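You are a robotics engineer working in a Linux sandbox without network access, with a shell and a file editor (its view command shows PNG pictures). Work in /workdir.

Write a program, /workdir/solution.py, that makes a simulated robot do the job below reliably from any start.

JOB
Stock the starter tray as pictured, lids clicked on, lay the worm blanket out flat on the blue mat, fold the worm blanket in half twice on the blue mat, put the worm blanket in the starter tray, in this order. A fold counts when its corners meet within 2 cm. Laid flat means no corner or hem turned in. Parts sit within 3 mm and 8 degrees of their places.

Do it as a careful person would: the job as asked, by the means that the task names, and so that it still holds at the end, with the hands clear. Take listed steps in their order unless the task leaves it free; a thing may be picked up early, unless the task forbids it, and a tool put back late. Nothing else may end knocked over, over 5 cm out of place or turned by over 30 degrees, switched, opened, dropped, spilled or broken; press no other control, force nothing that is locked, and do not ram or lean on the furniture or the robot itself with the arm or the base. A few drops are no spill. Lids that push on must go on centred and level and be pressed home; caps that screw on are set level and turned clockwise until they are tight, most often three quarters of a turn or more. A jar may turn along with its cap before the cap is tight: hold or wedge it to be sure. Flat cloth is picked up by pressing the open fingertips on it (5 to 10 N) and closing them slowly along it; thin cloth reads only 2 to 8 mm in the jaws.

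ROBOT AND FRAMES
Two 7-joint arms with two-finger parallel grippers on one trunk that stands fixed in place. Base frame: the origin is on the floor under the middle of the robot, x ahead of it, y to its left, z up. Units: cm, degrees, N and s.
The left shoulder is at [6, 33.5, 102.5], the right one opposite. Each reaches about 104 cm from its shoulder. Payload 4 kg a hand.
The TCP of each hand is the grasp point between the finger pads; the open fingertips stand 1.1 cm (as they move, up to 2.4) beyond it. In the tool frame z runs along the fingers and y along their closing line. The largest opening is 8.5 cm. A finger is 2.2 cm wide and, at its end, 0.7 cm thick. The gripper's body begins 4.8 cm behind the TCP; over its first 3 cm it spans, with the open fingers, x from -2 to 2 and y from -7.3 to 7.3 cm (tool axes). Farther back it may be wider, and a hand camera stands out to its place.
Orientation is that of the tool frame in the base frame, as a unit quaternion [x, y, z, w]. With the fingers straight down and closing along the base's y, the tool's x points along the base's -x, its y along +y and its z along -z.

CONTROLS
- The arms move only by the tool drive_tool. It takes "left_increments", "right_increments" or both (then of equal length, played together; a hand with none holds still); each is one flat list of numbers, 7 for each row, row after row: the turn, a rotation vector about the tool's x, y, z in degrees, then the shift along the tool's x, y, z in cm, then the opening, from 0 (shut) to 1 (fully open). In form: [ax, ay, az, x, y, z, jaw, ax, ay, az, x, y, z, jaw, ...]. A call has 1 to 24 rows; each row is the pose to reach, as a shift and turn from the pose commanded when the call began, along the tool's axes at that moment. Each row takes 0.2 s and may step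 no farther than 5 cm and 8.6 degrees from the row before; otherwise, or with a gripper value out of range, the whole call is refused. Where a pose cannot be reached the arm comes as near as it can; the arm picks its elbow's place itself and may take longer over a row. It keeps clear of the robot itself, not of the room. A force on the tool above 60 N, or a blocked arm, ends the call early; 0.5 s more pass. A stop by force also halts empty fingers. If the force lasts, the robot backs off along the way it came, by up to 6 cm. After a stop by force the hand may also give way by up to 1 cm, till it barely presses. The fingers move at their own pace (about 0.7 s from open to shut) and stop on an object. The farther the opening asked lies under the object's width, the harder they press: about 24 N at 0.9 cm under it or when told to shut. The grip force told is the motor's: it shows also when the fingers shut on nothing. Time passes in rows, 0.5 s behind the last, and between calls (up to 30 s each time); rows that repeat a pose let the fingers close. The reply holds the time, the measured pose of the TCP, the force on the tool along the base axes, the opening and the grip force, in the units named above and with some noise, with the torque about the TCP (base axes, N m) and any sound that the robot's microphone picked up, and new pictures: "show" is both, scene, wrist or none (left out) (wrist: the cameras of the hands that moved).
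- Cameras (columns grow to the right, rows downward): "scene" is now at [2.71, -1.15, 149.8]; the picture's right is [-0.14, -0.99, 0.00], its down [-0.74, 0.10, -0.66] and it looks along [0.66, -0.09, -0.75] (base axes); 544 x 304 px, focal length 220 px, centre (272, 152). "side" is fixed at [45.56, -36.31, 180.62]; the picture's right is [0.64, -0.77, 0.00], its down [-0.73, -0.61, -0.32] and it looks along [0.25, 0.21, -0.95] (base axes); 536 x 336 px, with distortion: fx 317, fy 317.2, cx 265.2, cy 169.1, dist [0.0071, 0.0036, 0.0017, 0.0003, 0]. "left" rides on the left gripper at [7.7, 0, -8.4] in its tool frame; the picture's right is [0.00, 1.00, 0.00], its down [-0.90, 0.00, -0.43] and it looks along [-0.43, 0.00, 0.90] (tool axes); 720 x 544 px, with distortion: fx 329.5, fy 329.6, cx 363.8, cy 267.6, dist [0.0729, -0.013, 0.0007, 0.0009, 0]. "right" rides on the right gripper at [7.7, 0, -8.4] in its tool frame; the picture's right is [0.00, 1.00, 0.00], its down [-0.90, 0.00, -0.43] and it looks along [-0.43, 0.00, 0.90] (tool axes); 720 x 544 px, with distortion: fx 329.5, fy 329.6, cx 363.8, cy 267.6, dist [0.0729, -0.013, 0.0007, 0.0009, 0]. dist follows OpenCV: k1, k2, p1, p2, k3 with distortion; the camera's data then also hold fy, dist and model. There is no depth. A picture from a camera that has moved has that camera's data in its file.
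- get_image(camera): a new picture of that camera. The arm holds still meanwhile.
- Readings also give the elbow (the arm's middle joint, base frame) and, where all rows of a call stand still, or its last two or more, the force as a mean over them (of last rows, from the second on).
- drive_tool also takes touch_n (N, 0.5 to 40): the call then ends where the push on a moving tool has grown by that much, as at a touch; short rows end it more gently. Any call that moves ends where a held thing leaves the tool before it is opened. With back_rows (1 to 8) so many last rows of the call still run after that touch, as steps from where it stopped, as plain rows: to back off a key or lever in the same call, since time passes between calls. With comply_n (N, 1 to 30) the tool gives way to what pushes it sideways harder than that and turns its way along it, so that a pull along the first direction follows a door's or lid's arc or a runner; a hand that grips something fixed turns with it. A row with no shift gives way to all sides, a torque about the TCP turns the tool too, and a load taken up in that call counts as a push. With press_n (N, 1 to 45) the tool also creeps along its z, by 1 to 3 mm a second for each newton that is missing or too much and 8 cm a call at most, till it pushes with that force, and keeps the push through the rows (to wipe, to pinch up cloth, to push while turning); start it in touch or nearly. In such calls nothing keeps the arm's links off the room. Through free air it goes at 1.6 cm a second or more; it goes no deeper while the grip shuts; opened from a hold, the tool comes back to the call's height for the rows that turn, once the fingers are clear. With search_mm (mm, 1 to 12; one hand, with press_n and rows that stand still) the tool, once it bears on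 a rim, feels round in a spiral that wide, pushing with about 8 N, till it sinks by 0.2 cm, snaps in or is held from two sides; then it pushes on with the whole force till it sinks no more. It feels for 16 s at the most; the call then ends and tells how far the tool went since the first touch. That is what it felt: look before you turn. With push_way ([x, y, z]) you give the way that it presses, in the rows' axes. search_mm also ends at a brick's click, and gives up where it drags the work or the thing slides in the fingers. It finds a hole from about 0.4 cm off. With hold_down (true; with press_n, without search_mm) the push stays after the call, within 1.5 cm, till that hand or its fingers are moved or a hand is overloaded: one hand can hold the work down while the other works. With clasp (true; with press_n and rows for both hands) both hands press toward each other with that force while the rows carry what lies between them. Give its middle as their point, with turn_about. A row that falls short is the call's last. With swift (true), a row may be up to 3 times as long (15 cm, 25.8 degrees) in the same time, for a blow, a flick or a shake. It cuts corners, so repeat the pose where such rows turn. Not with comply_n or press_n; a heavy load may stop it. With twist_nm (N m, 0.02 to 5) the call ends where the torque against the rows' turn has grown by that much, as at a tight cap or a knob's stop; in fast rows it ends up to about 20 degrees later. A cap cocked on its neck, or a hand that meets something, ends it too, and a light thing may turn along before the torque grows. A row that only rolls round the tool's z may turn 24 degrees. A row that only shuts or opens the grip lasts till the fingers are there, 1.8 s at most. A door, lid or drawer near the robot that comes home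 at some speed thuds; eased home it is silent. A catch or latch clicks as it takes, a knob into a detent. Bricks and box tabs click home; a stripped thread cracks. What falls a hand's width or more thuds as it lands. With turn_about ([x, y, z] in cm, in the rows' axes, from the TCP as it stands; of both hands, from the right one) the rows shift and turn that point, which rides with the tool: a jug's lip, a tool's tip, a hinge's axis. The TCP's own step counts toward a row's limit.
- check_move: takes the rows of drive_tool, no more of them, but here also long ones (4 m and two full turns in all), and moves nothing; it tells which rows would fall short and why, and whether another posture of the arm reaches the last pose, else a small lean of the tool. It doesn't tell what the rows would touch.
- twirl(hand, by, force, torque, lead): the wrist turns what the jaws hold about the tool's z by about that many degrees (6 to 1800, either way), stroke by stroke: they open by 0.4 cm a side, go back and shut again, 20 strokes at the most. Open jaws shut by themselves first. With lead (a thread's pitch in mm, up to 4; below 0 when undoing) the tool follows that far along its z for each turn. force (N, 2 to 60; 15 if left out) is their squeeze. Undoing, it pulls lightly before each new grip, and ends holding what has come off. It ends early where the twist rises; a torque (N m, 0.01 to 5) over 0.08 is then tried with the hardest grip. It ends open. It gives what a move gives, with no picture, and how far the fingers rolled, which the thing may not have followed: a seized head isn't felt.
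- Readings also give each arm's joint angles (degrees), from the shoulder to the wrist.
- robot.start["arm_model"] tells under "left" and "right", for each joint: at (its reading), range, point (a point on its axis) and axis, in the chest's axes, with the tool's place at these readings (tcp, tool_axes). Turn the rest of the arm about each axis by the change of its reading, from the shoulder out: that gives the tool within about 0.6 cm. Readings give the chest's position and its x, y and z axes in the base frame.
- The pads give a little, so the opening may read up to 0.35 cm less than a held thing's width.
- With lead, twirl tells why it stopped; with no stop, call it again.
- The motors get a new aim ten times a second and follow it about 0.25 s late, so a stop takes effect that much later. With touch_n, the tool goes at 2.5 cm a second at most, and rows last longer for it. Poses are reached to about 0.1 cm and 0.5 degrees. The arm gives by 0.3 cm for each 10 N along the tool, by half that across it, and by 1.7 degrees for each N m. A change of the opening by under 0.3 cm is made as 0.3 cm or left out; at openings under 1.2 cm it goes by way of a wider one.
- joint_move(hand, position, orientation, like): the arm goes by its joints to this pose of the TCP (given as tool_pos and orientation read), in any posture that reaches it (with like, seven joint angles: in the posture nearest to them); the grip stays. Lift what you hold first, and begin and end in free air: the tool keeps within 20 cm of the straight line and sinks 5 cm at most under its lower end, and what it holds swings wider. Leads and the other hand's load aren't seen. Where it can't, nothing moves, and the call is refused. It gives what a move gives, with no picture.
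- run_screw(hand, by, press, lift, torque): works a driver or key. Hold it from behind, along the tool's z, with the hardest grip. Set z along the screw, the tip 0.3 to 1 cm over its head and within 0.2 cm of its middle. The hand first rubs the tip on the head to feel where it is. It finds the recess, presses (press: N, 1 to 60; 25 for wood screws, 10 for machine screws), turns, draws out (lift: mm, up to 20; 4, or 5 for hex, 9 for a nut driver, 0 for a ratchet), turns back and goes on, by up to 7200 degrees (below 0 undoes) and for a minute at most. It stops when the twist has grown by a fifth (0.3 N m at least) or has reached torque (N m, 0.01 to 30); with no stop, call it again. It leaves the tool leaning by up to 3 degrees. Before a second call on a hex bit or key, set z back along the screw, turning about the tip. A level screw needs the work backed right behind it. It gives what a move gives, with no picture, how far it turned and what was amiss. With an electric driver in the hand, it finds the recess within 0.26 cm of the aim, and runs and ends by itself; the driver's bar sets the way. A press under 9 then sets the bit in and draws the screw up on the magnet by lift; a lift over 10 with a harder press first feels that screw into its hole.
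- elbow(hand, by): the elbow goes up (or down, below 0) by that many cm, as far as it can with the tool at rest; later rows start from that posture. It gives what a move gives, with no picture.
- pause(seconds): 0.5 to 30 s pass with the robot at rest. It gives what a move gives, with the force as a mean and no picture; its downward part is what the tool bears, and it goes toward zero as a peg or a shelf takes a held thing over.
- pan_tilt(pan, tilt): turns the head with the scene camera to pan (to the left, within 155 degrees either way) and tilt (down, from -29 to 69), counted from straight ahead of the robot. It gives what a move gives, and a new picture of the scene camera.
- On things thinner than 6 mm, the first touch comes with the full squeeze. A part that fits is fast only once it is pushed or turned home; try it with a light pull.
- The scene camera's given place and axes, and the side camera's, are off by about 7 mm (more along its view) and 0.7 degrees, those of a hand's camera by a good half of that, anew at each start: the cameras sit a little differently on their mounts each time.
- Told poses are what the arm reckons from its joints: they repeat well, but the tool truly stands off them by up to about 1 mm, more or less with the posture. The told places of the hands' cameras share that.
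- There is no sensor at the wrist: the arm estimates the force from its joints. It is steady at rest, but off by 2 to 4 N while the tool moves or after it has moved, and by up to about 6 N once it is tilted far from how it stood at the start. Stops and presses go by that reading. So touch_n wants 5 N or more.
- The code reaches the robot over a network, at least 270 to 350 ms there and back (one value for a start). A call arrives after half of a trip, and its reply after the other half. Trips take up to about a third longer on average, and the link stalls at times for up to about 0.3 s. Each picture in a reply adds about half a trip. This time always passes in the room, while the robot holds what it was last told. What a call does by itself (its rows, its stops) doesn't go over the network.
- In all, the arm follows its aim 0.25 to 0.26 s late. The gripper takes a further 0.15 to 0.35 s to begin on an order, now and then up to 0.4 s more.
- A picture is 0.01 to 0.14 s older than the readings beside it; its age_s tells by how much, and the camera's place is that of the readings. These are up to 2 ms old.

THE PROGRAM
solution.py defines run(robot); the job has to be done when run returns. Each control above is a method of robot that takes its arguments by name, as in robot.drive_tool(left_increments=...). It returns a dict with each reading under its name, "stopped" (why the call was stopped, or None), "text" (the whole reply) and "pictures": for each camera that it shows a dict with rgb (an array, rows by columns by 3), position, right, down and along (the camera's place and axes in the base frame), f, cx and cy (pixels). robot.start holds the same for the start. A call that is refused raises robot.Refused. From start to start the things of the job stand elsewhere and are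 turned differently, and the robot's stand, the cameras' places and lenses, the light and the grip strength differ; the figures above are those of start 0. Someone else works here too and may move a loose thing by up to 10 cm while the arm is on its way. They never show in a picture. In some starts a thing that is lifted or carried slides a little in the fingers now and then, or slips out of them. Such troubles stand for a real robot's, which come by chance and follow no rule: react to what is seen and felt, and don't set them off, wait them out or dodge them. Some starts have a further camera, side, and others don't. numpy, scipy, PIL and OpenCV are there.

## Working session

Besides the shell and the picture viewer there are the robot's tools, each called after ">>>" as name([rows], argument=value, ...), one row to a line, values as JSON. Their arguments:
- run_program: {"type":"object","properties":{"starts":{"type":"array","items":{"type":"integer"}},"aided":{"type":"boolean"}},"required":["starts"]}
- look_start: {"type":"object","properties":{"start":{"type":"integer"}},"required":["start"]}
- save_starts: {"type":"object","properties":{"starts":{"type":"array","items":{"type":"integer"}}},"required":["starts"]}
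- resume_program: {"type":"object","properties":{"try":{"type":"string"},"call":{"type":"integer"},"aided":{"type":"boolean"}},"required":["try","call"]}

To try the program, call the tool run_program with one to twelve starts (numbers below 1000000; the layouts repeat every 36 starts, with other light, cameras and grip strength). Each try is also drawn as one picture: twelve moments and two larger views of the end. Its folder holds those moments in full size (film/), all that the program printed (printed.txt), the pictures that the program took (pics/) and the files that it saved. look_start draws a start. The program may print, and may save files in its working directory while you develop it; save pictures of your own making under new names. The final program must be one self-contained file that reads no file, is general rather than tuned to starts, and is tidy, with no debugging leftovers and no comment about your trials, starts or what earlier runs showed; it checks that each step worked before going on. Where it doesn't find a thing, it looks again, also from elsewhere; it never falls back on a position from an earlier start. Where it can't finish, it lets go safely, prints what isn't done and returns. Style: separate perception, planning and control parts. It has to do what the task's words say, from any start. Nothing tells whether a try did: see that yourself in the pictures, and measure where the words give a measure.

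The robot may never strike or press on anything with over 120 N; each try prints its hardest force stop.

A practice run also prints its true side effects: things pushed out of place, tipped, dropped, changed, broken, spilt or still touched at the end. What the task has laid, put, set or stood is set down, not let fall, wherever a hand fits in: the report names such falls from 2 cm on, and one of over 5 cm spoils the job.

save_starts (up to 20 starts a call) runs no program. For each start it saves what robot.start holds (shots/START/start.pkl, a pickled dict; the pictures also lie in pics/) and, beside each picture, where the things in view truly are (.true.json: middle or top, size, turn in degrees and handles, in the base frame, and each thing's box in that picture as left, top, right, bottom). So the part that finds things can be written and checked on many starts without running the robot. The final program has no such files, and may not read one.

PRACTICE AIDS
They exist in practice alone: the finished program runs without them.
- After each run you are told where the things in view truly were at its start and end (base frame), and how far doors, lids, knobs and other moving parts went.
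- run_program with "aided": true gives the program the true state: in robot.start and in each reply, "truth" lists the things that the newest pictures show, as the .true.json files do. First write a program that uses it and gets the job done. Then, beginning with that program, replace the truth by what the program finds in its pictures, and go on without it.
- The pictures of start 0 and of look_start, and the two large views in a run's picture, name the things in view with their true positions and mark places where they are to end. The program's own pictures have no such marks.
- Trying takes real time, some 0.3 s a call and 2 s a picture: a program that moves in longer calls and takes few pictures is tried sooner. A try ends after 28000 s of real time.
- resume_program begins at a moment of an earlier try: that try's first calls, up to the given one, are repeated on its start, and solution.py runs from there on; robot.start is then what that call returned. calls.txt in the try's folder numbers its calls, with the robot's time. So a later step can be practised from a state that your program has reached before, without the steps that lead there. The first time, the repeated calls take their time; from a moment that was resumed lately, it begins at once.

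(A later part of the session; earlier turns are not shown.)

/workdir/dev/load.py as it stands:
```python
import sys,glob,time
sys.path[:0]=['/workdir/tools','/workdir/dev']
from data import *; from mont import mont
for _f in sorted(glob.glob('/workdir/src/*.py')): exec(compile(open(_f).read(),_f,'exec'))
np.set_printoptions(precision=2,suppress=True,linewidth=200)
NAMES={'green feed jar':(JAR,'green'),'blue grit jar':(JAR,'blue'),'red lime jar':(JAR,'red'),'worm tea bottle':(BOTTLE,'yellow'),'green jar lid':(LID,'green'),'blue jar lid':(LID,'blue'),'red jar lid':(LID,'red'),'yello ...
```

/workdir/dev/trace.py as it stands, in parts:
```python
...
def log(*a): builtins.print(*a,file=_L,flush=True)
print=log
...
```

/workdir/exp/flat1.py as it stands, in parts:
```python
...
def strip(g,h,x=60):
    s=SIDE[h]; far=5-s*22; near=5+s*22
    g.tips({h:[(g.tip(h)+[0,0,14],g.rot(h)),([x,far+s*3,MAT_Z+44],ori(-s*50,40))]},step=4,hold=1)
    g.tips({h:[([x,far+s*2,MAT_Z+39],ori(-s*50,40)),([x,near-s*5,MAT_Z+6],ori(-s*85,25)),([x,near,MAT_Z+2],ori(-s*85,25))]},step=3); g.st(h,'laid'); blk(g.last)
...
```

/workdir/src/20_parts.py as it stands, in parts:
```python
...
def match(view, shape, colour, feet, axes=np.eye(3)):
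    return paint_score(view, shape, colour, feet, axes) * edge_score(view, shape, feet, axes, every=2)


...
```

```bash
cd /workdir; cat > tools/seq.py <<'EOF'
import sys,re
run=sys.argv[1]
for s in sys.argv[2].split(','):
    out=[]
    for l in open(f'/workdir/runs/{run}_start{s}/log.txt'):
        if l.startswith('TRUE survey'):
            m=re.search(r'open ([\d.]+)',l); out.append(m.group(1)[1:] if m.group(1)[0]=='0' else '1.0')
        elif l.startswith('@ TAIL'):
            m=re.search(r'length ([\d.]+)',l); out.append('t%d'%float(m.group(1)))
        elif l.startswith('@ taut'):
            out.append('T'+l.split()[2][:2])
        elif re.match(r'@ (OPEN_UP|SPREAD|WIPE|FOLD_ACROSS|FOLD_AGAIN|PACK|STOCKED)',l):
            w=l.split(); out.append('|'+w[1][:6]+('(%s,c%s)'%(w[2],w[4]) if w[1]!='STOCKED' else w[2]))
        elif l.startswith('trouble') and out:
            out.append('!'+l[9:].strip().replace('the blanket','B').replace(' ','_')[:24])
    print(s,' '.join(out)); print()
EOF
python tools/seq.py 024 0,1,2,3,4,5,6,7,8,9,10,11
```

```text
0 |STOCKEt297 .23 |OPEN_U(t315,c181) t42 T40 .55 .56 |OPEN_U(t400,c212) t36 t37 t40 T36 .48 .49 |OPEN_U(t566,c273) t43 T40 .46 |SPREAD(t652,c305) T33 .79 |SPREAD(t698,c323) T32 .77 |SPREAD(t737,c341) T35 .91 |WIPE(t760,c350) .93 |WIPE(t772,c357) .94 |FOLD_A(t785,c364) .94 |FOLD_A(t820,c379) .5 !B_does_not_lie_as_it_sho .5 |OPEN_U(t838,c391) t33 t32 t31 t30 !two_opposite_corners_wer .22 |OPEN_U(t1054,c471) t27 t44 T40 .46 |SPREAD(t1206,c519) T32 .72 |OPEN_U(t1231,c529) t48 T41 .57 |SPREAD(t1322,c560) T33 .93 |SPREAD(t1362,c578) T35 .91 |SPREAD(t1406,c595) T35 .94 |WIPE(t1429,c604) .96 |WIPE(t1445,c611) .99 |SPREAD(t1475,c626) T35 .95 |WIPE(t1498,c635) .98 |FOLD_A(t1513,c642) .98 |FOLD_A(t1547,c657) .51

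1 |STOCKEt301 .25 |OPEN_U(t321,c171) t43 T40 .57 |SPREAD(t406,c203) T33 .49 |OPEN_U(t431,c213) t44 T40 .45 .5 |OPEN_U(t517,c244) t40 t44 T40 .3 .32 |OPEN_U(t640,c288) t36 t44 T41 .43 !stopped_in_row_4_(left_h .45 |OPEN_U(t798,c345) t34 t43 T40 .55 .57 |OPEN_U(t935,c392) t47 T40 .54 .55 |OPEN_U(t1020,c423) t44 T40 .51 .52 |OPEN_U(t1116,c454) t45 T40 .51 |SPREAD(t1203,c486) T34 .81 |SPREAD(t1256,c504) T33 .78 |SPREAD(t1296,c522) T34 .89 !the_fingers_did_not_catc .88 |SPREAD(t1372,c557) T34 .87 !the_fingers_did_not_catc .86 |SPREAD(t1452,c592) T33 .84 !the_fingers_did_not_catc .83 |SPREAD(t1547,c627) T32 .9 |WIPE(t1571,c637) .95 |WIPE(t1586,c644) .98 |SPREAD(t1620,c659)

2 |STOCKEt279 .23 |OPEN_U(t297,c169) t39 t47 T41 .55 |SPREAD(t436,c214) T35 .42 |OPEN_U(t462,c223) t47 T40 .53 |SPREAD(t547,c255) T33 .41 |OPEN_U(t571,c265) t42 T40 .47 |SPREAD(t659,c297) T33 .5 |OPEN_U(t685,c307) !stopped_in_row_4_(left_h .5 |OPEN_U(t714,c323) t36 t35 t43 T40 .5 |SPREAD(t897,c384) T35 .42 !the_fingers_did_not_catc .43 |OPEN_U(t953,c410) t35 t40 !stopped_in_row_10_(left_ .21 |OPEN_U(t1081,c453) t38 t37 t41 !B_slipped_out_of_the_fin .17 |OPEN_U(t1245,c513) !B's_lowest_point_was_not !B's_lowest_point_was_not !B's_lowest_point_was_not !B's_lowest_point_was_not .13 |OPEN_U(t1353,c557) !B's_lowest_point_was_not !B's_lowest_point_was_not

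3 |STOCKEt301 .23 |OPEN_U(t321,c173) t37 t43 T38 .47 |SPREAD(t459,c219) T35 .39 !stopped_in_row_3_(left_h .39 |SPREAD(t541,c252) T35 .38 |SPREAD(t584,c269) T35 .37 |OPEN_U(t608,c278) t32 !stopped_in_row_7_(right_ !stopped_in_row_1_(right_ .31 |OPEN_U(t689,c312) t29 t39 t40 T40 .52 |SPREAD(t866,c375) T33 .47 |OPEN_U(t892,c385) t33 t38 t40 T38 .56 |SPREAD(t1062,c447) T35 .4 |SPREAD(t1106,c464) T35 .4 |OPEN_U(t1130,c473) t36 t39 t41 T40 .34 |SPREAD(t1296,c531) T33 .9 |SPREAD(t1334,c549) T35 .91 |SPREAD(t1383,c566) T35 .94 |FOLD_A(t1406,c575) .94

4 |STOCKEt299 .22 |OPEN_U(t317,c173) t33 t38 t38 T38 .48 .5 |OPEN_U(t502,c237) t41 t44 T41 .54 |SPREAD(t640,c282) T30 .42 |SPREAD(t686,c300) T32 .88 |WIPE(t710,c310) .91 |SPREAD(t750,c325) T34 .91 |WIPE(t774,c335) .94 |WIPE(t788,c342) .94 |SPREAD(t818,c357) T35 .93 |WIPE(t840,c366) .97 |WIPE(t852,c373) .96 |SPREAD(t881,c388) T35 .86 |OPEN_U(t902,c397) t42 T40 .52 |SPREAD(t994,c429) T33 .91 |SPREAD(t1036,c447) T35 .94 |WIPE(t1058,c456) .96 |WIPE(t1072,c463) .95 |FOLD_A(t1086,c470) .95 |FOLD_A(t1126,c485) .5 !B_does_not_lie_as_it_sho .5 |OPEN_U(t1145,c497) t32 !stopped_in_row_5_(right_ .3 |OPEN_U(t1227,c528) t37 t45 T40 .51 |SPREAD(t1354,c573) !stopped_in_row_6_(right_ .22 |OPEN_U(t1381,c585) t32 t39 t42 T41

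5 |STOCKEt333 .23 |OPEN_U(t354,c187) t33 t38 t47 T41 .56 |SPREAD(t539,c247) T32 .4 |OPEN_U(t565,c257) t37 t40 T40 .41 |SPREAD(t709,c305) T35 .4 |SPREAD(t754,c322) T35 .4 |SPREAD(t794,c339) T33 .41 |SPREAD(t838,c357) T33 .4 |OPEN_U(t862,c367) t33 t37 t40 T35 |SPREAD(t1027,c420) T35 .43 |SPREAD(t1073,c437) T35 .6 |SPREAD(t1120,c454) T35 .84 |SPREAD(t1167,c471) T35 .8 |SPREAD(t1218,c488) T32 .74 |OPEN_U(t1242,c498) t40 t43 T41 .5 |SPREAD(t1369,c543) T31 .39 |OPEN_U(t1394,c553) t44 T41 .5

6 |STOCKEt288 .23 |OPEN_U(t308,c169) t45 !the_fingers_did_not_catc t45 T41 .54 |SPREAD(t449,c213) T33 .47 |OPEN_U(t476,c223) t36 t39 t39 T40 .56 |SPREAD(t657,c286) T32 .93 |SPREAD(t696,c304) T34 .86 |WIPE(t719,c314) .87 |SPREAD(t749,c329) T32 .94 |WIPE(t774,c339) .96 |WIPE(t791,c346) .96 |SPREAD(t820,c361) T35 .9 |WIPE(t842,c370) .93 |WIPE(t856,c377) .96 |FOLD_A(t870,c384) .96 |FOLD_A(t907,c399) .51 !the_lower_layer_was_not_ |FOLD_A(t967,c424) .47 !B_does_not_lie_as_it_sho .47 |OPEN_U(t983,c436) t33 t49 T41 .56 |SPREAD(t1116,c483) T35 .45 |SPREAD(t1185,c500) T32 .41 |OPEN_U(t1211,c510) t36 t39 t35 t38 T40 .43 .44 |OPEN_U(t1463,c588) t47 T41

7 |STOCKEt331 .24 |OPEN_U(t351,c189) t33 t47 !stopped_in_row_4_(left_h t46 T41 .57 |SPREAD(t527,c249) T33 .41 |OPEN_U(t553,c259) t34 t41 T36 .5 |SPREAD(t694,c308) T35 .4 |SPREAD(t733,c325) T35 .38 |SPREAD(t777,c342) T34 .38 |SPREAD(t817,c360) T34 .37 |SPREAD(t868,c378) T31 .35 |OPEN_U(t891,c388) t49 T41 .55 |SPREAD(t966,c419) T32 .46 |OPEN_U(t990,c429) t45 T40 .54 |SPREAD(t1083,c461) T32 .44 |SPREAD(t1130,c479) T32 .45 |SPREAD(t1171,c497) T32 .45 |SPREAD(t1217,c515) T33 .43 |SPREAD(t1264,c533) T32 .42 |OPEN_U(t1288,c543) t48 T41 .58 |SPREAD(t1390,c574) T32 .5 |SPREAD(t1442,c592) T33 .48 |SPREAD(t1489,c610) T32 .48 |SPREAD(t1531,c628) T33

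8 |STOCKEt297 .2 |OPEN_U(t315,c178) t36 t35 !stopped_in_row_13_(left_ .23 |OPEN_U(t433,c222) !stopped_in_row_3_(left_h .23 |OPEN_U(t463,c237) t44 T40 .48 |SPREAD(t549,c269) T34 .95 |SPREAD(t589,c287) T35 .91 |SPREAD(t638,c304) T35 .97 |WIPE(t661,c313) .99 |FOLD_A(t676,c320) .99 |FOLD_A(t716,c335) .5 !the_lower_layer_was_not_ |FOLD_A(t770,c360) .47 !B_does_not_lie_as_it_sho .47 |OPEN_U(t786,c372) !the_fingers_did_not_catc .47 |OPEN_U(t816,c388) t30 t43 !B_slipped_out_of_the_fin .23 |OPEN_U(t946,c434) t46 T40 .53 |SPREAD(t1036,c466) T34 .41 |OPEN_U(t1061,c476) t39 t36 t46 T40 .51 |SPREAD(t1231,c537) T33 .38 |OPEN_U(t1256,c547) t39 t41 T40 .53 |SPREAD(t1372,c592) T33 .67 !stopped_in_row_4_(right_ .64 !stopped_in_row_4_(right_ .6 |SPREAD(t1474,c644) T31 .88 |OPEN_U(t1496,c654) t43

9 |STOCKEt281 .23 |OPEN_U(t298,c170) t33 t48 !stopped_in_row_12_(left_ .35 |OPEN_U(t413,c214) !stopped_in_row_10_(left_ !B_slipped_out_of_the_fin .23 |OPEN_U(t452,c234) t44 T40 .53 |SPREAD(t535,c266) T34 .58 |OPEN_U(t560,c276) t36 t41 !stopped_in_row_3_(left_h .19 |OPEN_U(t671,c320) !B's_lowest_point_was_not !B's_lowest_point_was_not !B's_lowest_point_was_not !B's_lowest_point_was_not .2 |OPEN_U(t781,c364) t38 t44 T40 .55 .57 |OPEN_U(t906,c411) t37 !stopped_in_row_4_(right_ t40 t42 T40 .53 |SPREAD(t1062,c468) T30 .38 |OPEN_U(t1086,c478) t35 t38 t37 t40 T35 |SPREAD(t1268,c544) T35 .39 |SPREAD(t1313,c561) T32 .49 |SPREAD(t1360,c579) T35 .48 |SPREAD(t1398,c596)

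10 |STOCKEt304 .25 |OPEN_U(t324,c169) !stopped_in_row_16_(left_ !B_slipped_out_of_the_fin .16 |OPEN_U(t366,c189) t33 t37 t43 T40 .55 |SPREAD(t547,c250) T32 .5 |SPREAD(t599,c268) T30 .47 |OPEN_U(t624,c278) t35 t39 t47 T40 .56 !the_fingers_did_not_catc .56 |OPEN_U(t822,c348) t47 T40 .54 !stopped_in_row_4_(left_h .54 |OPEN_U(t944,c389) t49 T41 .53 |SPREAD(t1041,c420) T32 .84 |SPREAD(t1082,c438) T35 .9 |WIPE(t1105,c447) .95 |WIPE(t1118,c454) .95 |FOLD_A(t1132,c461) .95 |FOLD_A(t1170,c476) .49 |PACK(t1224,c498) .31 !B_does_not_lie_as_it_sho .31 |OPEN_U(t1248,c513) t40 t44 !the_fingers_did_not_catc t44 T40 .54 |SPREAD(t1413,c570) T32 .43 |SPREAD(t1454,c588) T35 .55 |SPREAD(t1491,c605) T35 .56 |OPEN_U(t1513,c614) t48 T41

11 |STOCKEt294 .24 |OPEN_U(t314,c169) t30 t47 !stopped_in_row_4_(left_h t47 !the_fingers_did_not_catc t47 !stopped_in_row_12_(left_ .36 |OPEN_U(t508,c237) t42 T37 .53 |SPREAD(t602,c270) T35 .45 |SPREAD(t648,c287) T35 .42 !stopped_in_row_2_(right_ .42 |SPREAD(t725,c320) T35 .41 |SPREAD(t771,c337) T35 .41 |OPEN_U(t795,c346) t38 t38 t37 t33 !two_opposite_corners_wer .23 |OPEN_U(t1002,c417) t23 t42 T40 .44 |SPREAD(t1152,c465) T32 .88 |SPREAD(t1194,c483) T35 .92 |SPREAD(t1240,c500) !stopped_in_row_3_(left_h .6 |SPREAD(t1278,c519) T35 .88 !stopped_in_row_4_(left_h .86 |SPREAD(t1359,c553) !stopped_in_row_5_(left_h .44 |SPREAD(t1398,c573) T32 .86 |SPREAD(t1445,c591) !stopped_in_row_4_(left_h .61 |SPREAD(t1485,c610) T35 .68
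```

```bash
cd /workdir; cat tools/show.py; cat dev/trace.py; cat src/50_control.py; cat src/00_head.py
```

```text
# show.py run start pattern first count cols scale [crop] -> v/a.png ; marks true blanket corners
exec(open('/workdir/dev/load.py').read())
import re
def marked(m,crop=None):
    d=picture(m['file']); v=View(d,(m['mount'] or {}).get(m['cam'])); im=d['rgb'][:,:,::-1].copy()
    im=np.clip(im.astype(float)*min(2.0,200/np.percentile(im,95)),0,255).astype(np.uint8)
    b=m['T'].get('worm blanket')
    if b:
        for i,c in enumerate(b['own_corners']):
            u=v.project(np.array(c)).astype(int); cv2.circle(im,tuple(u),3,(0,0,255),-1); cv2.putText(im,str(i),tuple(u+[4,-4]),0,0.6,(0,255,0),2)
    return im if crop is None else im[crop[2]:crop[3],crop[0]:crop[1]]
def pick(run,s,pat): return [m for m in shots(f'{run}_start{s}') if re.search(pat,m['who']+' '+m['cam'])]
if __name__=='__main__':
    run,ss,pat,sl,cols,scale=sys.argv[1:7]; crop=[int(x) for x in sys.argv[7].split(',')] if len(sys.argv)>7 else None
    ims=[];lab=[]
    for s in ss.split(','):
        ms=pick(run,s,pat); ms=eval(f'ms[{sl}]') if ':' in sl else [ms[int(i)] for i in sl.split(',') if -len(ms)<=int(i)<len(ms)]
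        for m in ms: ims.append(marked(m,crop)); lab.append(f"s{s} #{m['n']} {m['cam'][0]} {m['who'].split('<')[0]}")
    cv2.imwrite('v/a.png',mont(ims,int(cols),float(scale),lab))

# ---------------- DEV TRACE
import builtins,sys,pickle,time as _time
np.set_printoptions(precision=2,suppress=True,linewidth=220)
_L=open('log.txt','w')
def log(*a): builtins.print(*a,file=_L,flush=True)
print=log
def _who():
    f=sys._getframe(2); o=[]
    while f and len(o)<3:
        n=f.f_code.co_name
        if n not in('_drive','move','go','look','<lambda>','attempt','rise','view_from','press_down','grip','call','shift','slide','wrapped','step','remaining_steps','<dictcomp>','<listcomp>'): o.append(f'{n}:{f.f_lineno}' if not o else n)
        if n=='run': break
        f=f.f_back
    return '<'.join(o)
LIMIT=5400
_run=run
def truth(rep,name='worm blanket'):
    for t in rep.get('truth',[]):
        if t['name']==name: return t
class Trace:
    def __init__(s,r): s.r=r; s.start=r.start; s.Refused=r.Refused; s.n=0; s.t0=_time.time(); s.last=r.start; s.arms=None; s.truth=r.start
    def __getattr__(s,name):
        def call(**kw):
            if _time.time()-s.t0>LIMIT: raise SystemError('out of time')
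            s.n+=1; rep=getattr(s.r,name)(**kw); who=_who()
            if name=='check_move':
                log(f'{s.n} CHECK {who}',rep['text'][:200].replace('\n',' / ')); return rep
            if rep.get('truth'): s.truth=rep
            b=truth(rep); bs=''
            if b and (b['own_corners'],b['lies_open'])!=s.__dict__.get('b'): s.b=(b['own_corners'],b['lies_open']); bs=f" | B {b['own_corners']} open {b['lies_open']} top {b['top_z']}"
            if name=='get_image':
                log(f'{s.n} PIC {who} {kw["camera"]}'+bs)
                pickle.dump(dict(who=who,cam=kw['camera'],truth=rep.get('truth'),mount=s.arms and s.arms.mount),open('meta%03d.pkl'%s.n,'wb'))
                return rep
            s.last=rep; hs=[h for h in HANDS if h+'_increments' in kw or kw.get('hand')==h]
            o=' '.join(f"{h[0]}{np.array(rep[h+'_tool_pos'])} F{np.round(rep[h+'_wrist_force']).astype(int)} w{rep[h+'_gripper_width']} g{rep[h+'_grip_force']:.0f}" for h in hs)
            opt={k:v for k,v in kw.items() if k in('touch_n','press_n','search_mm','swift')}
            extra=[l for l in rep['text'].split('\n') if not l.startswith(('t:','left_','right_','chest','head','stopped','left joints','right joints'))]
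            log(f"{s.n} t{rep['t']:.0f}/{_time.time()-s.t0:.0f} {who} {opt or ''} {o}",('STOP '+rep['stopped'][:110].split(';')[0]) if rep['stopped'] else '',('TEXT '+' / '.join(extra)[:260]) if extra else '',bs)
            if name=='drive_tool' and not rep['stopped'] and 'press_n' not in kw:
                for h in hs:
                    R=Rotation.from_quat(s.prev[h+'_orientation']).as_matrix() if 'prev' in s.__dict__ else None
                    if R is not None:
                        e=dist(np.array(s.prev[h+'_tool_pos'])+R@kw[h+'_increments'][-4:-1],rep[h+'_tool_pos'])
                        if e>0.7: log('   SHORT',h,round(e,1),rep[h+'_joint angles'])
            s.prev=rep
            return rep
        return call
def which(robot):
    K=[(52.85,12.69),(44.82,10.34),(51.49,17.3),(43.72,14.29),(43.27,15.67),(53.64,8.77),(44.62,11.04),(50.53,20.01),(53.75,8.04),(45.02,9.46),(43.84,13.92),(52.65,13.62)]
    return int(np.argmin(np.linalg.norm(np.array(K)-robot.start['left_tool_pos'][:2],axis=1)))
def note(arms,tag):
    b=truth(arms.robot.truth)
    if not b: return log('TRUE',tag,'none')
    c=np.array(b['own_corners']); e=[dist(c[i],c[j]) for i,j in((0,1),(1,2),(2,3),(3,0),(0,2),(1,3))]
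    log('TRUE',tag,b['own_corners'],'open',b['lies_open'],'top',b['top_z'],'dist',np.round(e,1).tolist())
    return c
def begin(robot):
    t=Trace(robot); a=Arms(t); t.arms=a; return a

def watch(cls,name,before=None,after=None):
    f=getattr(cls,name)
    def wrapped(s,*a,**k):
        if before: before(s,*a,**k)
        r=f(s,*a,**k)
        if after: after(s,r,*a,**k)
        return r
    setattr(cls,name,wrapped)
def _desc(o):
    if o is None: return 'none'
    sh=Sheet(o); r=lambda x:np.round(x,1).tolist()
    return f"cover {area(o.points)/LONG/SHORT:.2f} sides {r(dist(sh.places,np.roll(sh.places,-1,0)))} skew {np.ptp(dist(sh.places[:2],sh.places[2:])):.1f} bulge {r([o.bulge(sh.corners[k-1],sh.corners[k]) for k in range(4)])} flaw {r([c.flaw for c in sh.corners])} mis {r([sh.misfit(*z) for z in (FLAT,HALVED,QUARTERED)])} at {r(o.centre)} {sh.angle:.0f}"
def _p(p): return f"{p.hand[0]} {p.kind} {np.round(p.place,1)} in {heading(p.inward):.0f} d{p.depth} yaw {wrap(p.yaw):.0f} op{p.opening}"
def _t(s): return f"t{s.arms.state['t']:.0f}"
def _toes(s): return ' '.join(f"{h[0]}{np.round(s.arms.toe(h),1)} w{s.arms.width(h)}" for h in HANDS)
watch(Arms,'__init__',after=lambda s,r,robot:setattr(robot,'arms',s))
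watch(Stocker,'stock',after=lambda s,r:log('@ STOCKED',_t(s),s.filled))
watch(ClothHands,'find_mat',after=lambda s,r:log('@ MAT',s.mat,s.arms.mount,s.stocker.rings,s.stocker.table))
for _n in('survey','survey_bay'): watch(ClothHands,_n,after=lambda s,r,n=_n:(note(s.arms,n),log('@ SEEN',_t(s),_desc(r))))
watch(ClothHands,'aim',before=lambda s,P:log('@ aim',' | '.join(map(_p,P.values()))))
watch(ClothHands,'close_on',before=lambda s,P:log('@ close',' | '.join(str(np.round(p.place,1)) for p in P.values())),after=lambda s,r,P:(log('@ held',_toes(s)),note(s.arms,'pinched')))
watch(ClothHands,'tauten',after=lambda s,r,*a:log('@ taut %.1f'%s.held_bar().span,_toes(s),[np.round(s.arms.state[h+'_wrist_force']) for h in HANDS]))
watch(ClothHands,'lay',after=lambda s,r,*a:(note(s.arms,'laid'),log('@ laid',_toes(s))))
watch(Folder,'show_tail',after=lambda s,r,h:(log('@ TAIL',h,np.round(r[0].place,1),'flaw %.1f length %.1f'%(r[0].flaw,r[1]),_toes(s)),note(s.arms,'tail')))
for _n in('open_up','spread','wipe','fold_across','fold_again','pack','back_off'): watch(Folder,_n,before=lambda s,*a,n=_n:log('@',n.upper(),_t(s),'call',s.arms.robot.n,*(a if n=='spread' else ())))
watch(BlanketFinder,'breadth',after=lambda s,r,*a:log('@ breadth %.1f'%r))

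def run(robot):
    import traceback
    try: main(robot)
    except Exception: log(traceback.format_exc()); builtins.print('CRASH',traceback.format_exc().strip().split('\n')[-1])
# ======================================================================== control

MOST_ROWS = 24          # in one call


class Trouble(Exception):
    """A step did not go as planned; it may be tried again."""


def rows_between(starts, goals, step, least_rows, most_turn=7.5):
    """Evenly spaced rows, each with a pose for every hand, from starts up to goals."""
    shifts = {hand: np.subtract(goals[hand][0], starts[hand][0]) for hand in goals}
    spins = {hand: Rotation.from_matrix(starts[hand][1].T @ goals[hand][1]).as_rotvec(degrees=True) for hand in goals}
    count = int(np.ceil(max(least_rows, *(np.linalg.norm(shift) / step for shift in shifts.values()),
                            *(np.linalg.norm(spin) / most_turn for spin in spins.values()))))
    return [{hand: (p + t * shifts[hand], axes @ Rotation.from_rotvec(t * spins[hand], degrees=True).as_matrix(),
                    jaw + t * (goals[hand][2] - jaw)) for hand, (p, axes, jaw) in starts.items()}
            for t in np.arange(1, count + 1) / count]


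class Arms:
    """Straight-line moves and pictures. A pose is (TCP, tool axes, opening in cm); None keeps a value."""

    def __init__(self, robot):
        self.robot = robot
        self.state = robot.start
        self.jaw = {hand: min(FULL_OPEN, self.width(hand)) for hand in HANDS}
        self.mount = {hand: np.zeros(6) for hand in HANDS}
        self.cast = {}
        self.snaps = 0

    def tcp(self, hand):
        return np.array(self.state[hand + "_tool_pos"], float)

    def axes(self, hand):
        return Rotation.from_quat(self.state[hand + "_orientation"]).as_matrix()

    def toe(self, hand):
        return self.tcp(hand) + self.axes(hand) @ TOE

    def yaw(self, hand):
        return heading(self.axes(hand)[:, 1]) + 90

    def width(self, hand):
        return self.state[hand + "_gripper_width"]

    def look(self, hand, close=False):
        """A close look may show nothing white, so it takes the colour cast of the camera's first picture."""
        picture = self.robot.get_image(camera=hand)["pictures"][hand]
        view = View(picture, self.mount[hand], self.cast.get(hand) if close else None)
        self.cast.setdefault(hand, view.cast)
        return view

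    def unwind(self, hand):
        """Go to the resting pose by the joints, into the posture that all other moves start from."""
        orientation = Rotation.from_matrix(hand_axes(0, 15)).as_quat()
        self.state = self.robot.joint_move(hand=hand, position=list(REST[hand]), orientation=orientation.tolist(),
                                           like=REST_JOINTS)

    def rest(self, *hands):
        self.move({hand: [(REST[hand], hand_axes(0, 15), FULL_OPEN)] for hand in hands})

    def go(self, hand, tcp=None, axes=None, jaw=None, **options):
        return self.move({hand: [(tcp, axes, jaw)]}, **options)

    def move(self, paths, step=4.5, least_rows=1, hold=0, **options):
        """Take each hand through its poses, all in step. Returns why a guarded move stopped, or None."""
        rows = [self._poses(paths)]
        for goals in zip(*paths.values()):
            goals = {hand: [old if new is None else new for old, new in zip(rows[-1][hand], goal)]
                     for hand, goal in zip(paths, goals)}
            rows += rows_between(rows[-1], goals, step, least_rows)
        rows = rows[1:] + rows[-1:] * hold
        while rows:
            rows = rows_between(self._poses(paths), rows[0], 4.9, 1, 8.4) + rows[1:]
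            stopped = self._drive(rows[:MOST_ROWS], options)
            if stopped:
                return stopped
            rows = rows[MOST_ROWS:]
        return None

    def can_move(self, paths):
        """Whether the hands would reach all these poses."""
        rows = [dict(zip(paths, poses)) for poses in zip(*paths.values())]
        try:
            return "fall short" not in self.robot.check_move(**self._increments(rows))["text"]
        except self.robot.Refused:
            return False

    def grip(self, hands, jaw, **options):
        return self.move({hand: [(None, None, jaw)] for hand in hands}, **options)

    def shift(self, shifts, jaw=None, **options):
        return self.move({hand: [(self.tcp(hand) + shift, None, jaw)] for hand, shift in shifts.items()}, **options)

    def rise(self, hands, by, **options):
        return self.shift({hand: by * UP for hand in hands}, **options)

    def slide(self, shifts, force, jaw=None, **options):
        """Push straight down with that force, whatever the lean of the hands, while they shift over the surface."""
        down = unit(sum(self.axes(hand).T @ -UP for hand in shifts))
        return self.shift({hand: xyz(shift, 0) for hand, shift in shifts.items()}, jaw,
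                          press_n=force, push_way=down.tolist(), **options)

    def press_down(self, hands, force, rows, **options):
        return self.slide({hand: (0, 0) for hand in hands}, force, least_rows=rows, **options)

    def _poses(self, hands):
        return {hand: (self.tcp(hand), self.axes(hand), self.jaw[hand]) for hand in hands}

    def _increments(self, rows):
        return {hand + "_increments": [
            float(v) for p, axes, jaw in (row[hand] for row in rows)
            for v in (*Rotation.from_matrix(self.axes(hand).T @ axes).as_rotvec(degrees=True),
                      *(self.axes(hand).T @ (p - self.tcp(hand))), np.clip(jaw / FULL_OPEN, 0, 1))]
            for hand in rows[0]}

    def _drive(self, rows, options):
        try:
            self.state = self.robot.drive_tool(**self._increments(rows), **options)
        except self.robot.Refused as refusal:
            raise Trouble(f"a move was refused: {refusal}") from refusal
        self.jaw.update({hand: pose[2] for hand, pose in rows[-1].items()})
        self.snaps += "heard: snap" in self.state["text"]
        stopped = self.state["stopped"]
        if stopped and any(word in stopped for word in ("left the tool", "passed its limit", "blocked")):
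            raise Trouble(stopped.split(";")[0])
        return stopped

"""Stock the starter tray, then lay out, fold twice and pack the worm blanket.

Parts of this file: geometry, perception (pictures in, places out), planning (places in,
poses out), control (poses in, robot calls out) and the job's steps.
Units are cm, degrees and N; places are in the robot's base frame.
"""
from dataclasses import dataclass, replace
from itertools import combinations, permutations, product

import cv2
import numpy as np
from scipy.ndimage import binary_fill_holes, map_coordinates
from scipy.optimize import least_squares
from scipy.spatial import ConvexHull
from scipy.spatial.transform import Rotation

# ======================================================================== geometry

UP = np.array([0.0, 0.0, 1.0])
HANDS = ("left", "right")
SIDE = {"left": 1, "right": -1}
OTHER = {"left": "right", "right": "left"}


def unit(v):
    v = np.asarray(v, float)
    return v / np.maximum(np.linalg.norm(v, axis=-1, keepdims=True), 1e-9)


def dist(a, b):
    return np.linalg.norm(np.asarray(a, float) - np.asarray(b, float), axis=-1)


def heading(v):
    return np.degrees(np.arctan2(v[1], v[0]))


def way(angle):
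    return np.array([np.cos(np.radians(angle)), np.sin(np.radians(angle))])


def wrap(angle, period=360):
    return (angle + period / 2) % period - period / 2


def square(v):
    """v turned a quarter to the left."""
    return np.array([-v[1], v[0]])


def cross2(a, b):
    return a[..., 0] * b[..., 1] - a[..., 1] * b[..., 0]


def xyz(p, z):
    """The point, or the points, p at height z."""
    p = np.asarray(p, float)
    return np.concatenate([p[..., :2], np.full(p.shape[:-1] + (1,), z, float)], axis=-1)


def turn(axis, angle):
    return Rotation.from_rotvec(np.radians(angle) * unit(axis)).as_matrix()


def ramp(x, low, high):
    """0 at low, 1 at high, linear in between."""
    return np.clip((x - low) / (high - low), 0, 1)


def grid(xs, ys):
    return np.stack(np.meshgrid(xs, ys, indexing="ij"), axis=-1)
```

```bash
cd /workdir; python tools/show.py 024 2,7 survey 0:10 5 0.5
```

```text
(no output)
```

View /workdir/v/a.png

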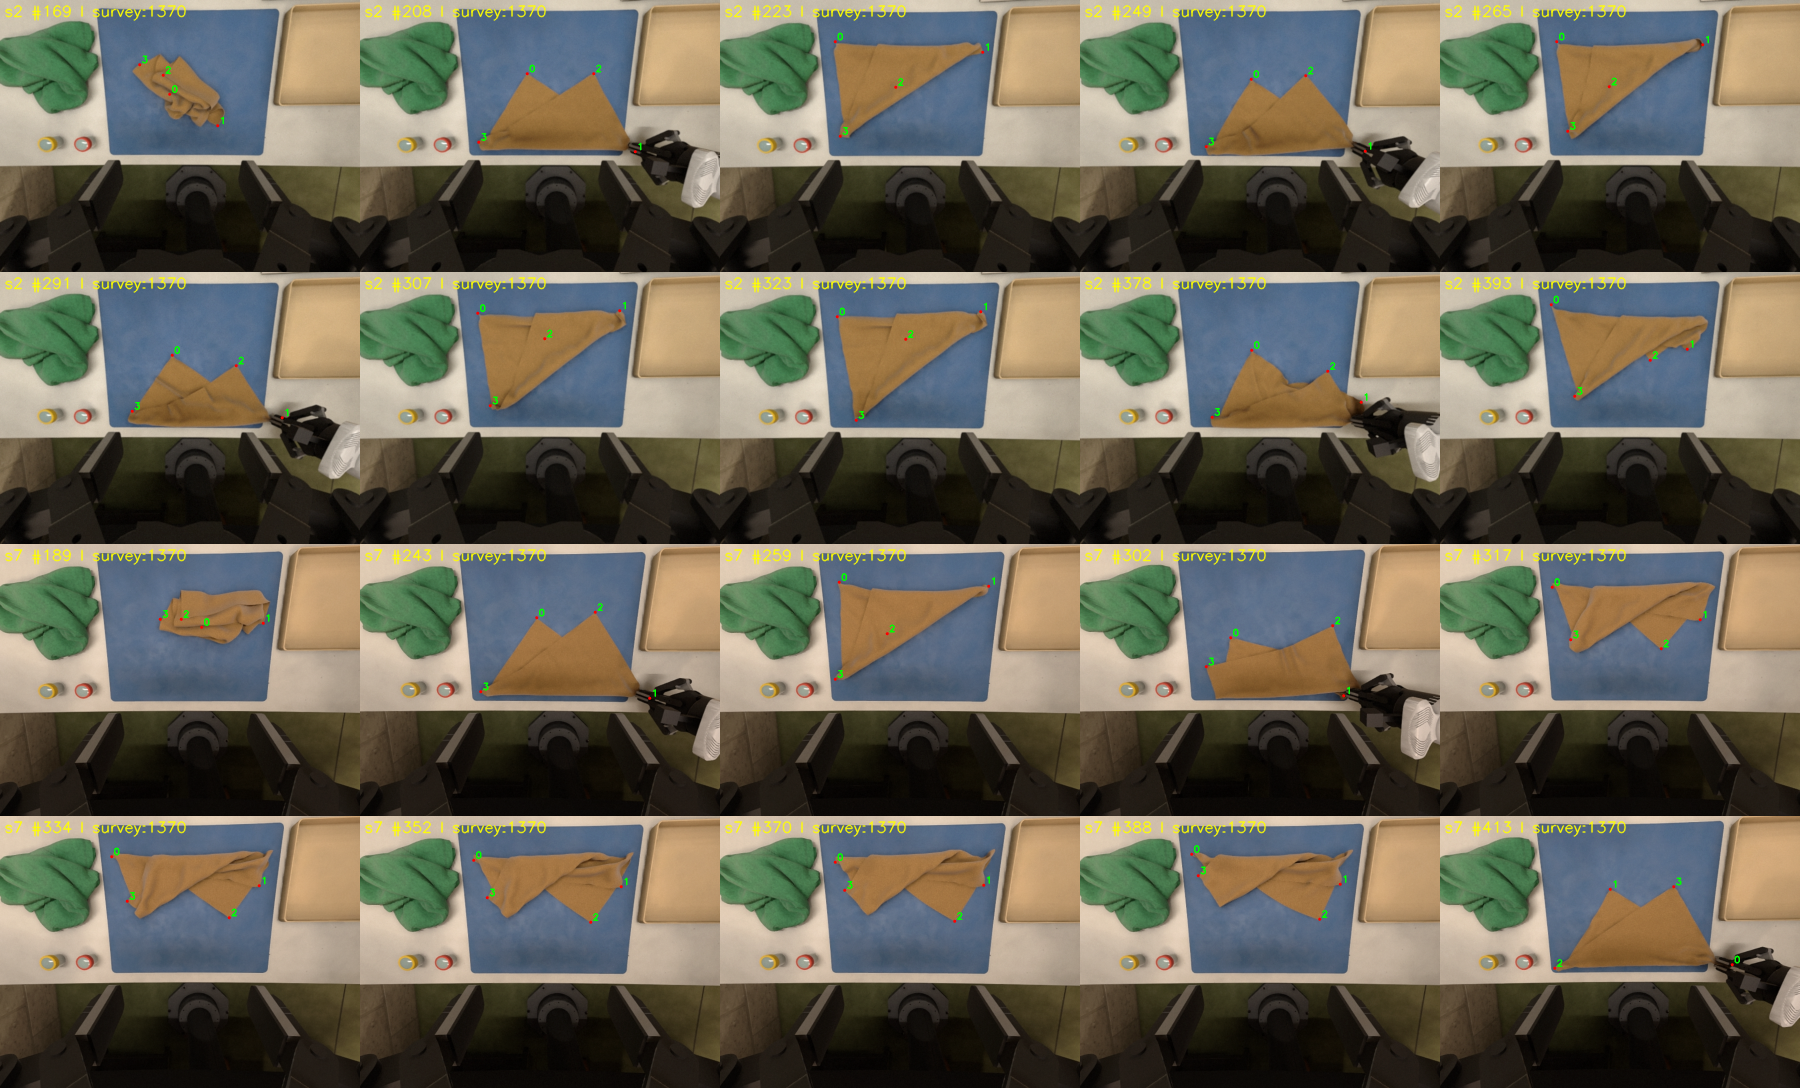

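```bash
cd /workdir; python tools/show.py 024 0,3,5,8 show_tail 0:6 6 0.42
```

```text
(no output)
```

View /workdir/v/a.png

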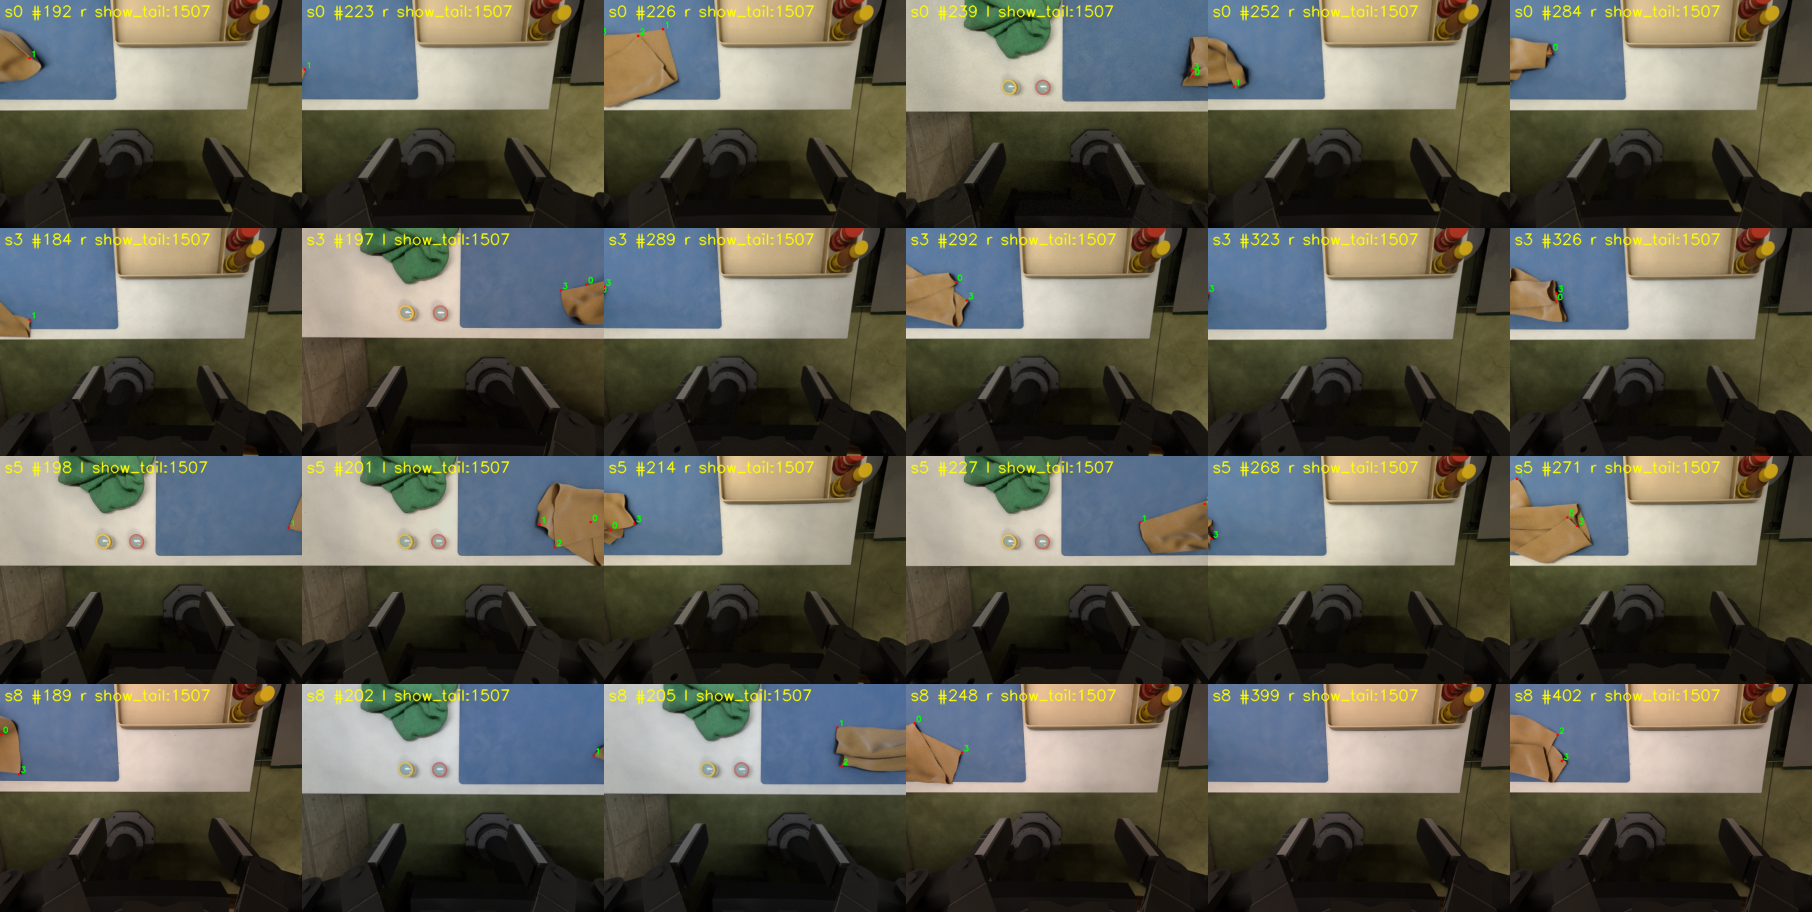

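```bash
cd /workdir; python tools/show.py 024 0,1,2,3,4,5,6,7,8,9,10,11 survey 0 4 1.3 200,30,560,290; for s in 0 1 2 3 4 5 6 7 8 9 10 11; do grep -m1 'TRUE survey' runs/024_start$s/log.txt; done
```

```text
TRUE survey [[65.1, 10.3, 74.3], [60.9, -3.6, 75.1], [66.4, 13.2, 79.0], [67.2, 19.8, 74.3]] open 0.23 top 80.8 dist [14.5, 18.1, 8.1, 9.7, 5.7, 24.2]
TRUE survey [[71.5, 17.3, 74.3], [68.8, 3.6, 76.8], [74.2, 19.9, 77.4], [75.2, 27.4, 74.3]] open 0.25 top 79.9 dist [14.2, 17.2, 8.2, 10.8, 4.9, 24.8]
TRUE survey [[70.4, 14.2, 74.3], [62.2, 1.4, 75.8], [74.7, 15.4, 77.3], [77.6, 21.6, 74.3]] open 0.23 top 80.6 dist [15.3, 18.8, 7.5, 10.3, 5.4, 25.4]
TRUE survey [[70.7, 11.7, 74.4], [61.2, -0.3, 74.5], [76.3, 12.4, 77.2], [79.4, 17.7, 74.3]] open 0.23 top 80.8 dist [15.3, 19.9, 6.8, 10.6, 6.3, 25.6]
TRUE survey [[70.7, 10.3, 74.4], [70.2, -5.5, 74.9], [70.4, 14.7, 78.8], [73.8, 18.9, 75.0]] open 0.22 top 80.5 dist [15.8, 20.6, 6.6, 9.2, 6.2, 24.7]
TRUE survey [[76.3, 8.3, 74.3], [65.9, -3.1, 74.5], [74.9, 6.1, 79.2], [85.8, 14.8, 74.3]] open 0.23 top 79.9 dist [15.4, 13.7, 14.8, 11.5, 5.6, 26.8]
TRUE survey [[66.6, 12.9, 74.3], [64.6, -2.0, 74.3], [63.5, 12.7, 78.4], [71.4, 23.0, 74.3]] open 0.23 top 80.2 dist [15.0, 15.3, 13.6, 11.2, 5.1, 25.9]
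TRUE survey [[73.3, 6.1, 74.3], [74.0, -9.1, 74.4], [74.8, 11.3, 76.9], [75.3, 16.7, 74.3]] open 0.24 top 79.4 dist [15.2, 20.6, 6.0, 10.8, 6.0, 25.8]
TRUE survey [[67.1, 10.7, 75.2], [64.0, -2.0, 76.5], [71.3, 10.5, 77.5], [68.9, 20.2, 74.5]] open 0.2 top 80.5 dist [13.1, 14.5, 10.4, 9.7, 4.8, 22.8]
TRUE survey [[68.1, 12.4, 74.3], [64.3, -2.2, 74.3], [66.4, 12.8, 80.0], [72.6, 20.5, 74.3]] open 0.23 top 80.0 dist [15.1, 16.2, 11.4, 9.3, 6.0, 24.2]
TRUE survey [[72.9, 15.4, 74.4], [64.8, 5.0, 76.1], [81.7, 16.3, 75.0], [79.3, 23.1, 74.4]] open 0.25 top 80.9 dist [13.3, 20.4, 7.2, 10.0, 8.9, 23.3]
TRUE survey [[77.4, 17.8, 74.4], [71.9, 3.8, 74.3], [85.1, 19.5, 75.8], [82.3, 25.9, 74.7]] open 0.24 top 80.7 dist [15.0, 20.6, 7.1, 9.5, 8.0, 24.4]Traceback (most recent call last):
  File "/workdir/tools/show.py", line 19, in <module>
    cv2.imwrite('v/a.png',mont(ims,int(cols),float(scale),lab))
                          ~~~~^^^^^^^^^^^^^^^^^^^^^^^^^^^^^^^^
  File "/workdir/tools/mont.py", line 4, in mont
    ims=[cv2.resize(i,None,fx=scale,fy=scale,interpolation=cv2.INTER_AREA if scale<1 else cv2.INTER_CUBIC) if scale!=1 else i.copy() for i in ims]
         ~~~~~~~~~~^^^^^^^^^^^^^^^^^^^^^^^^^^^^^^^^^^^^^^^^^^^^^^^^^^^^^^^^^^^^^^^^^^^^^^^^^^^^^^^^^^^^^^^
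cv2.error: OpenCV(4.12.0) /io/opencv/modules/imgproc/src/resize.cpp:4208: error: (-215:Assertion failed) !ssize.empty() in function 'resize'
```

View /workdir/v/a.png

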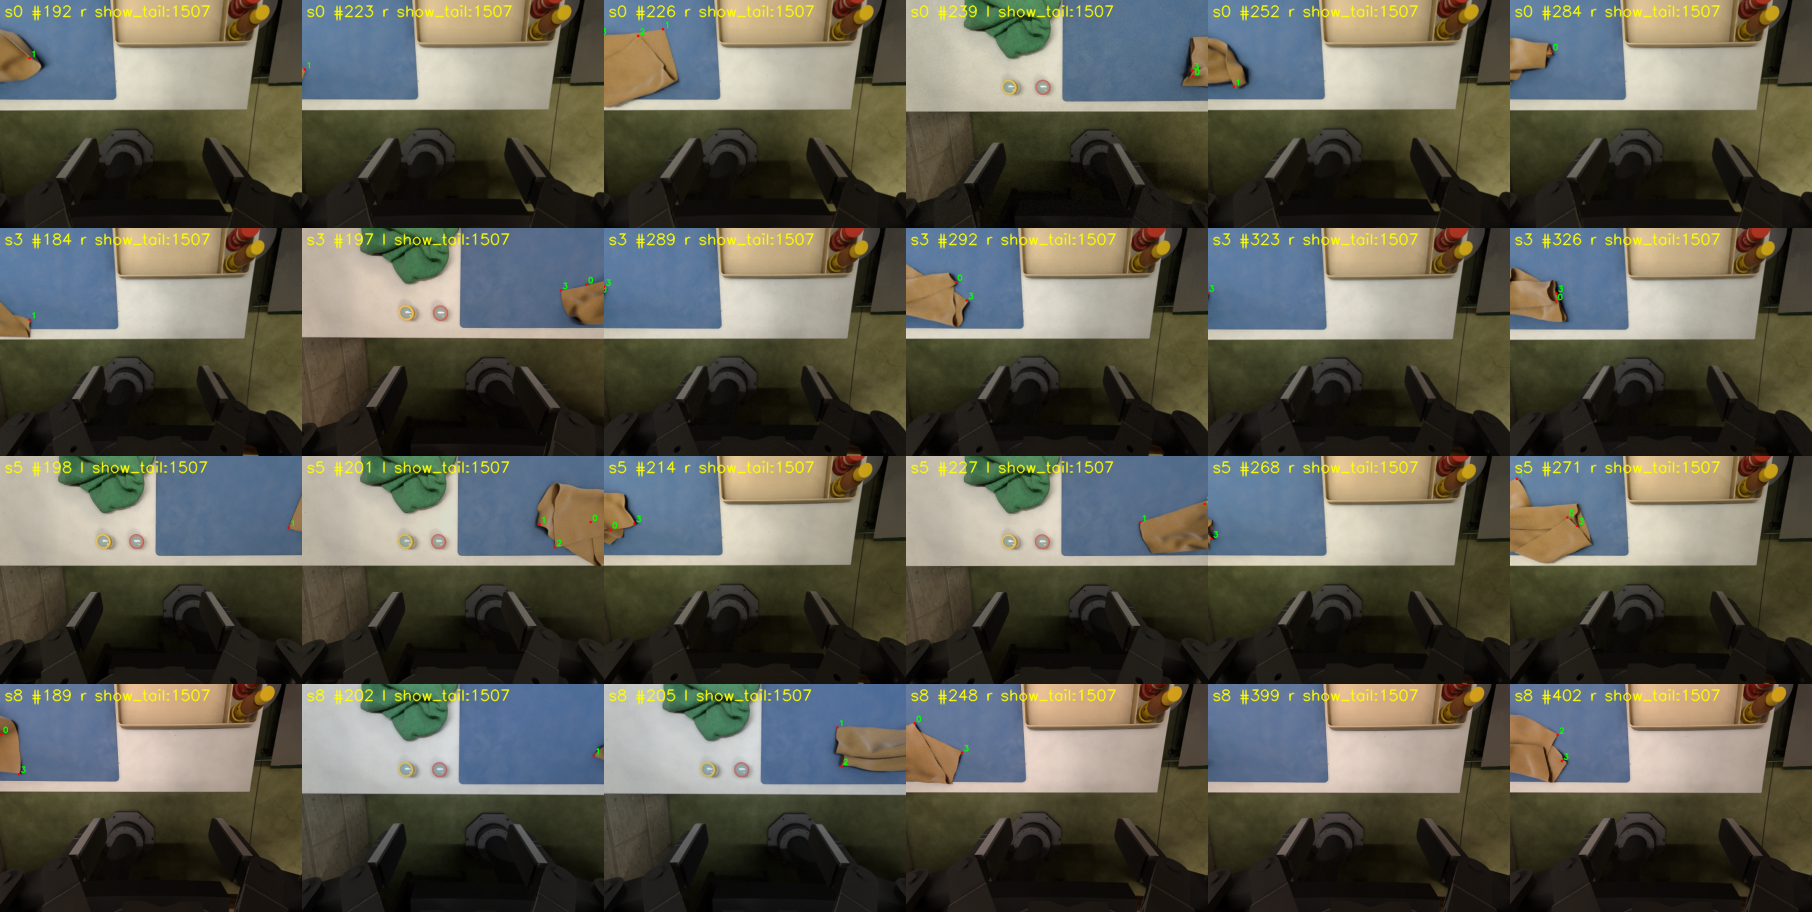

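```bash
cd /workdir; python tools/show.py 024 0,1,2,3,4,5,6,7,8,9,10,11 survey 0 4 1.3 200,560,30,290
```

```text
(no output)
```

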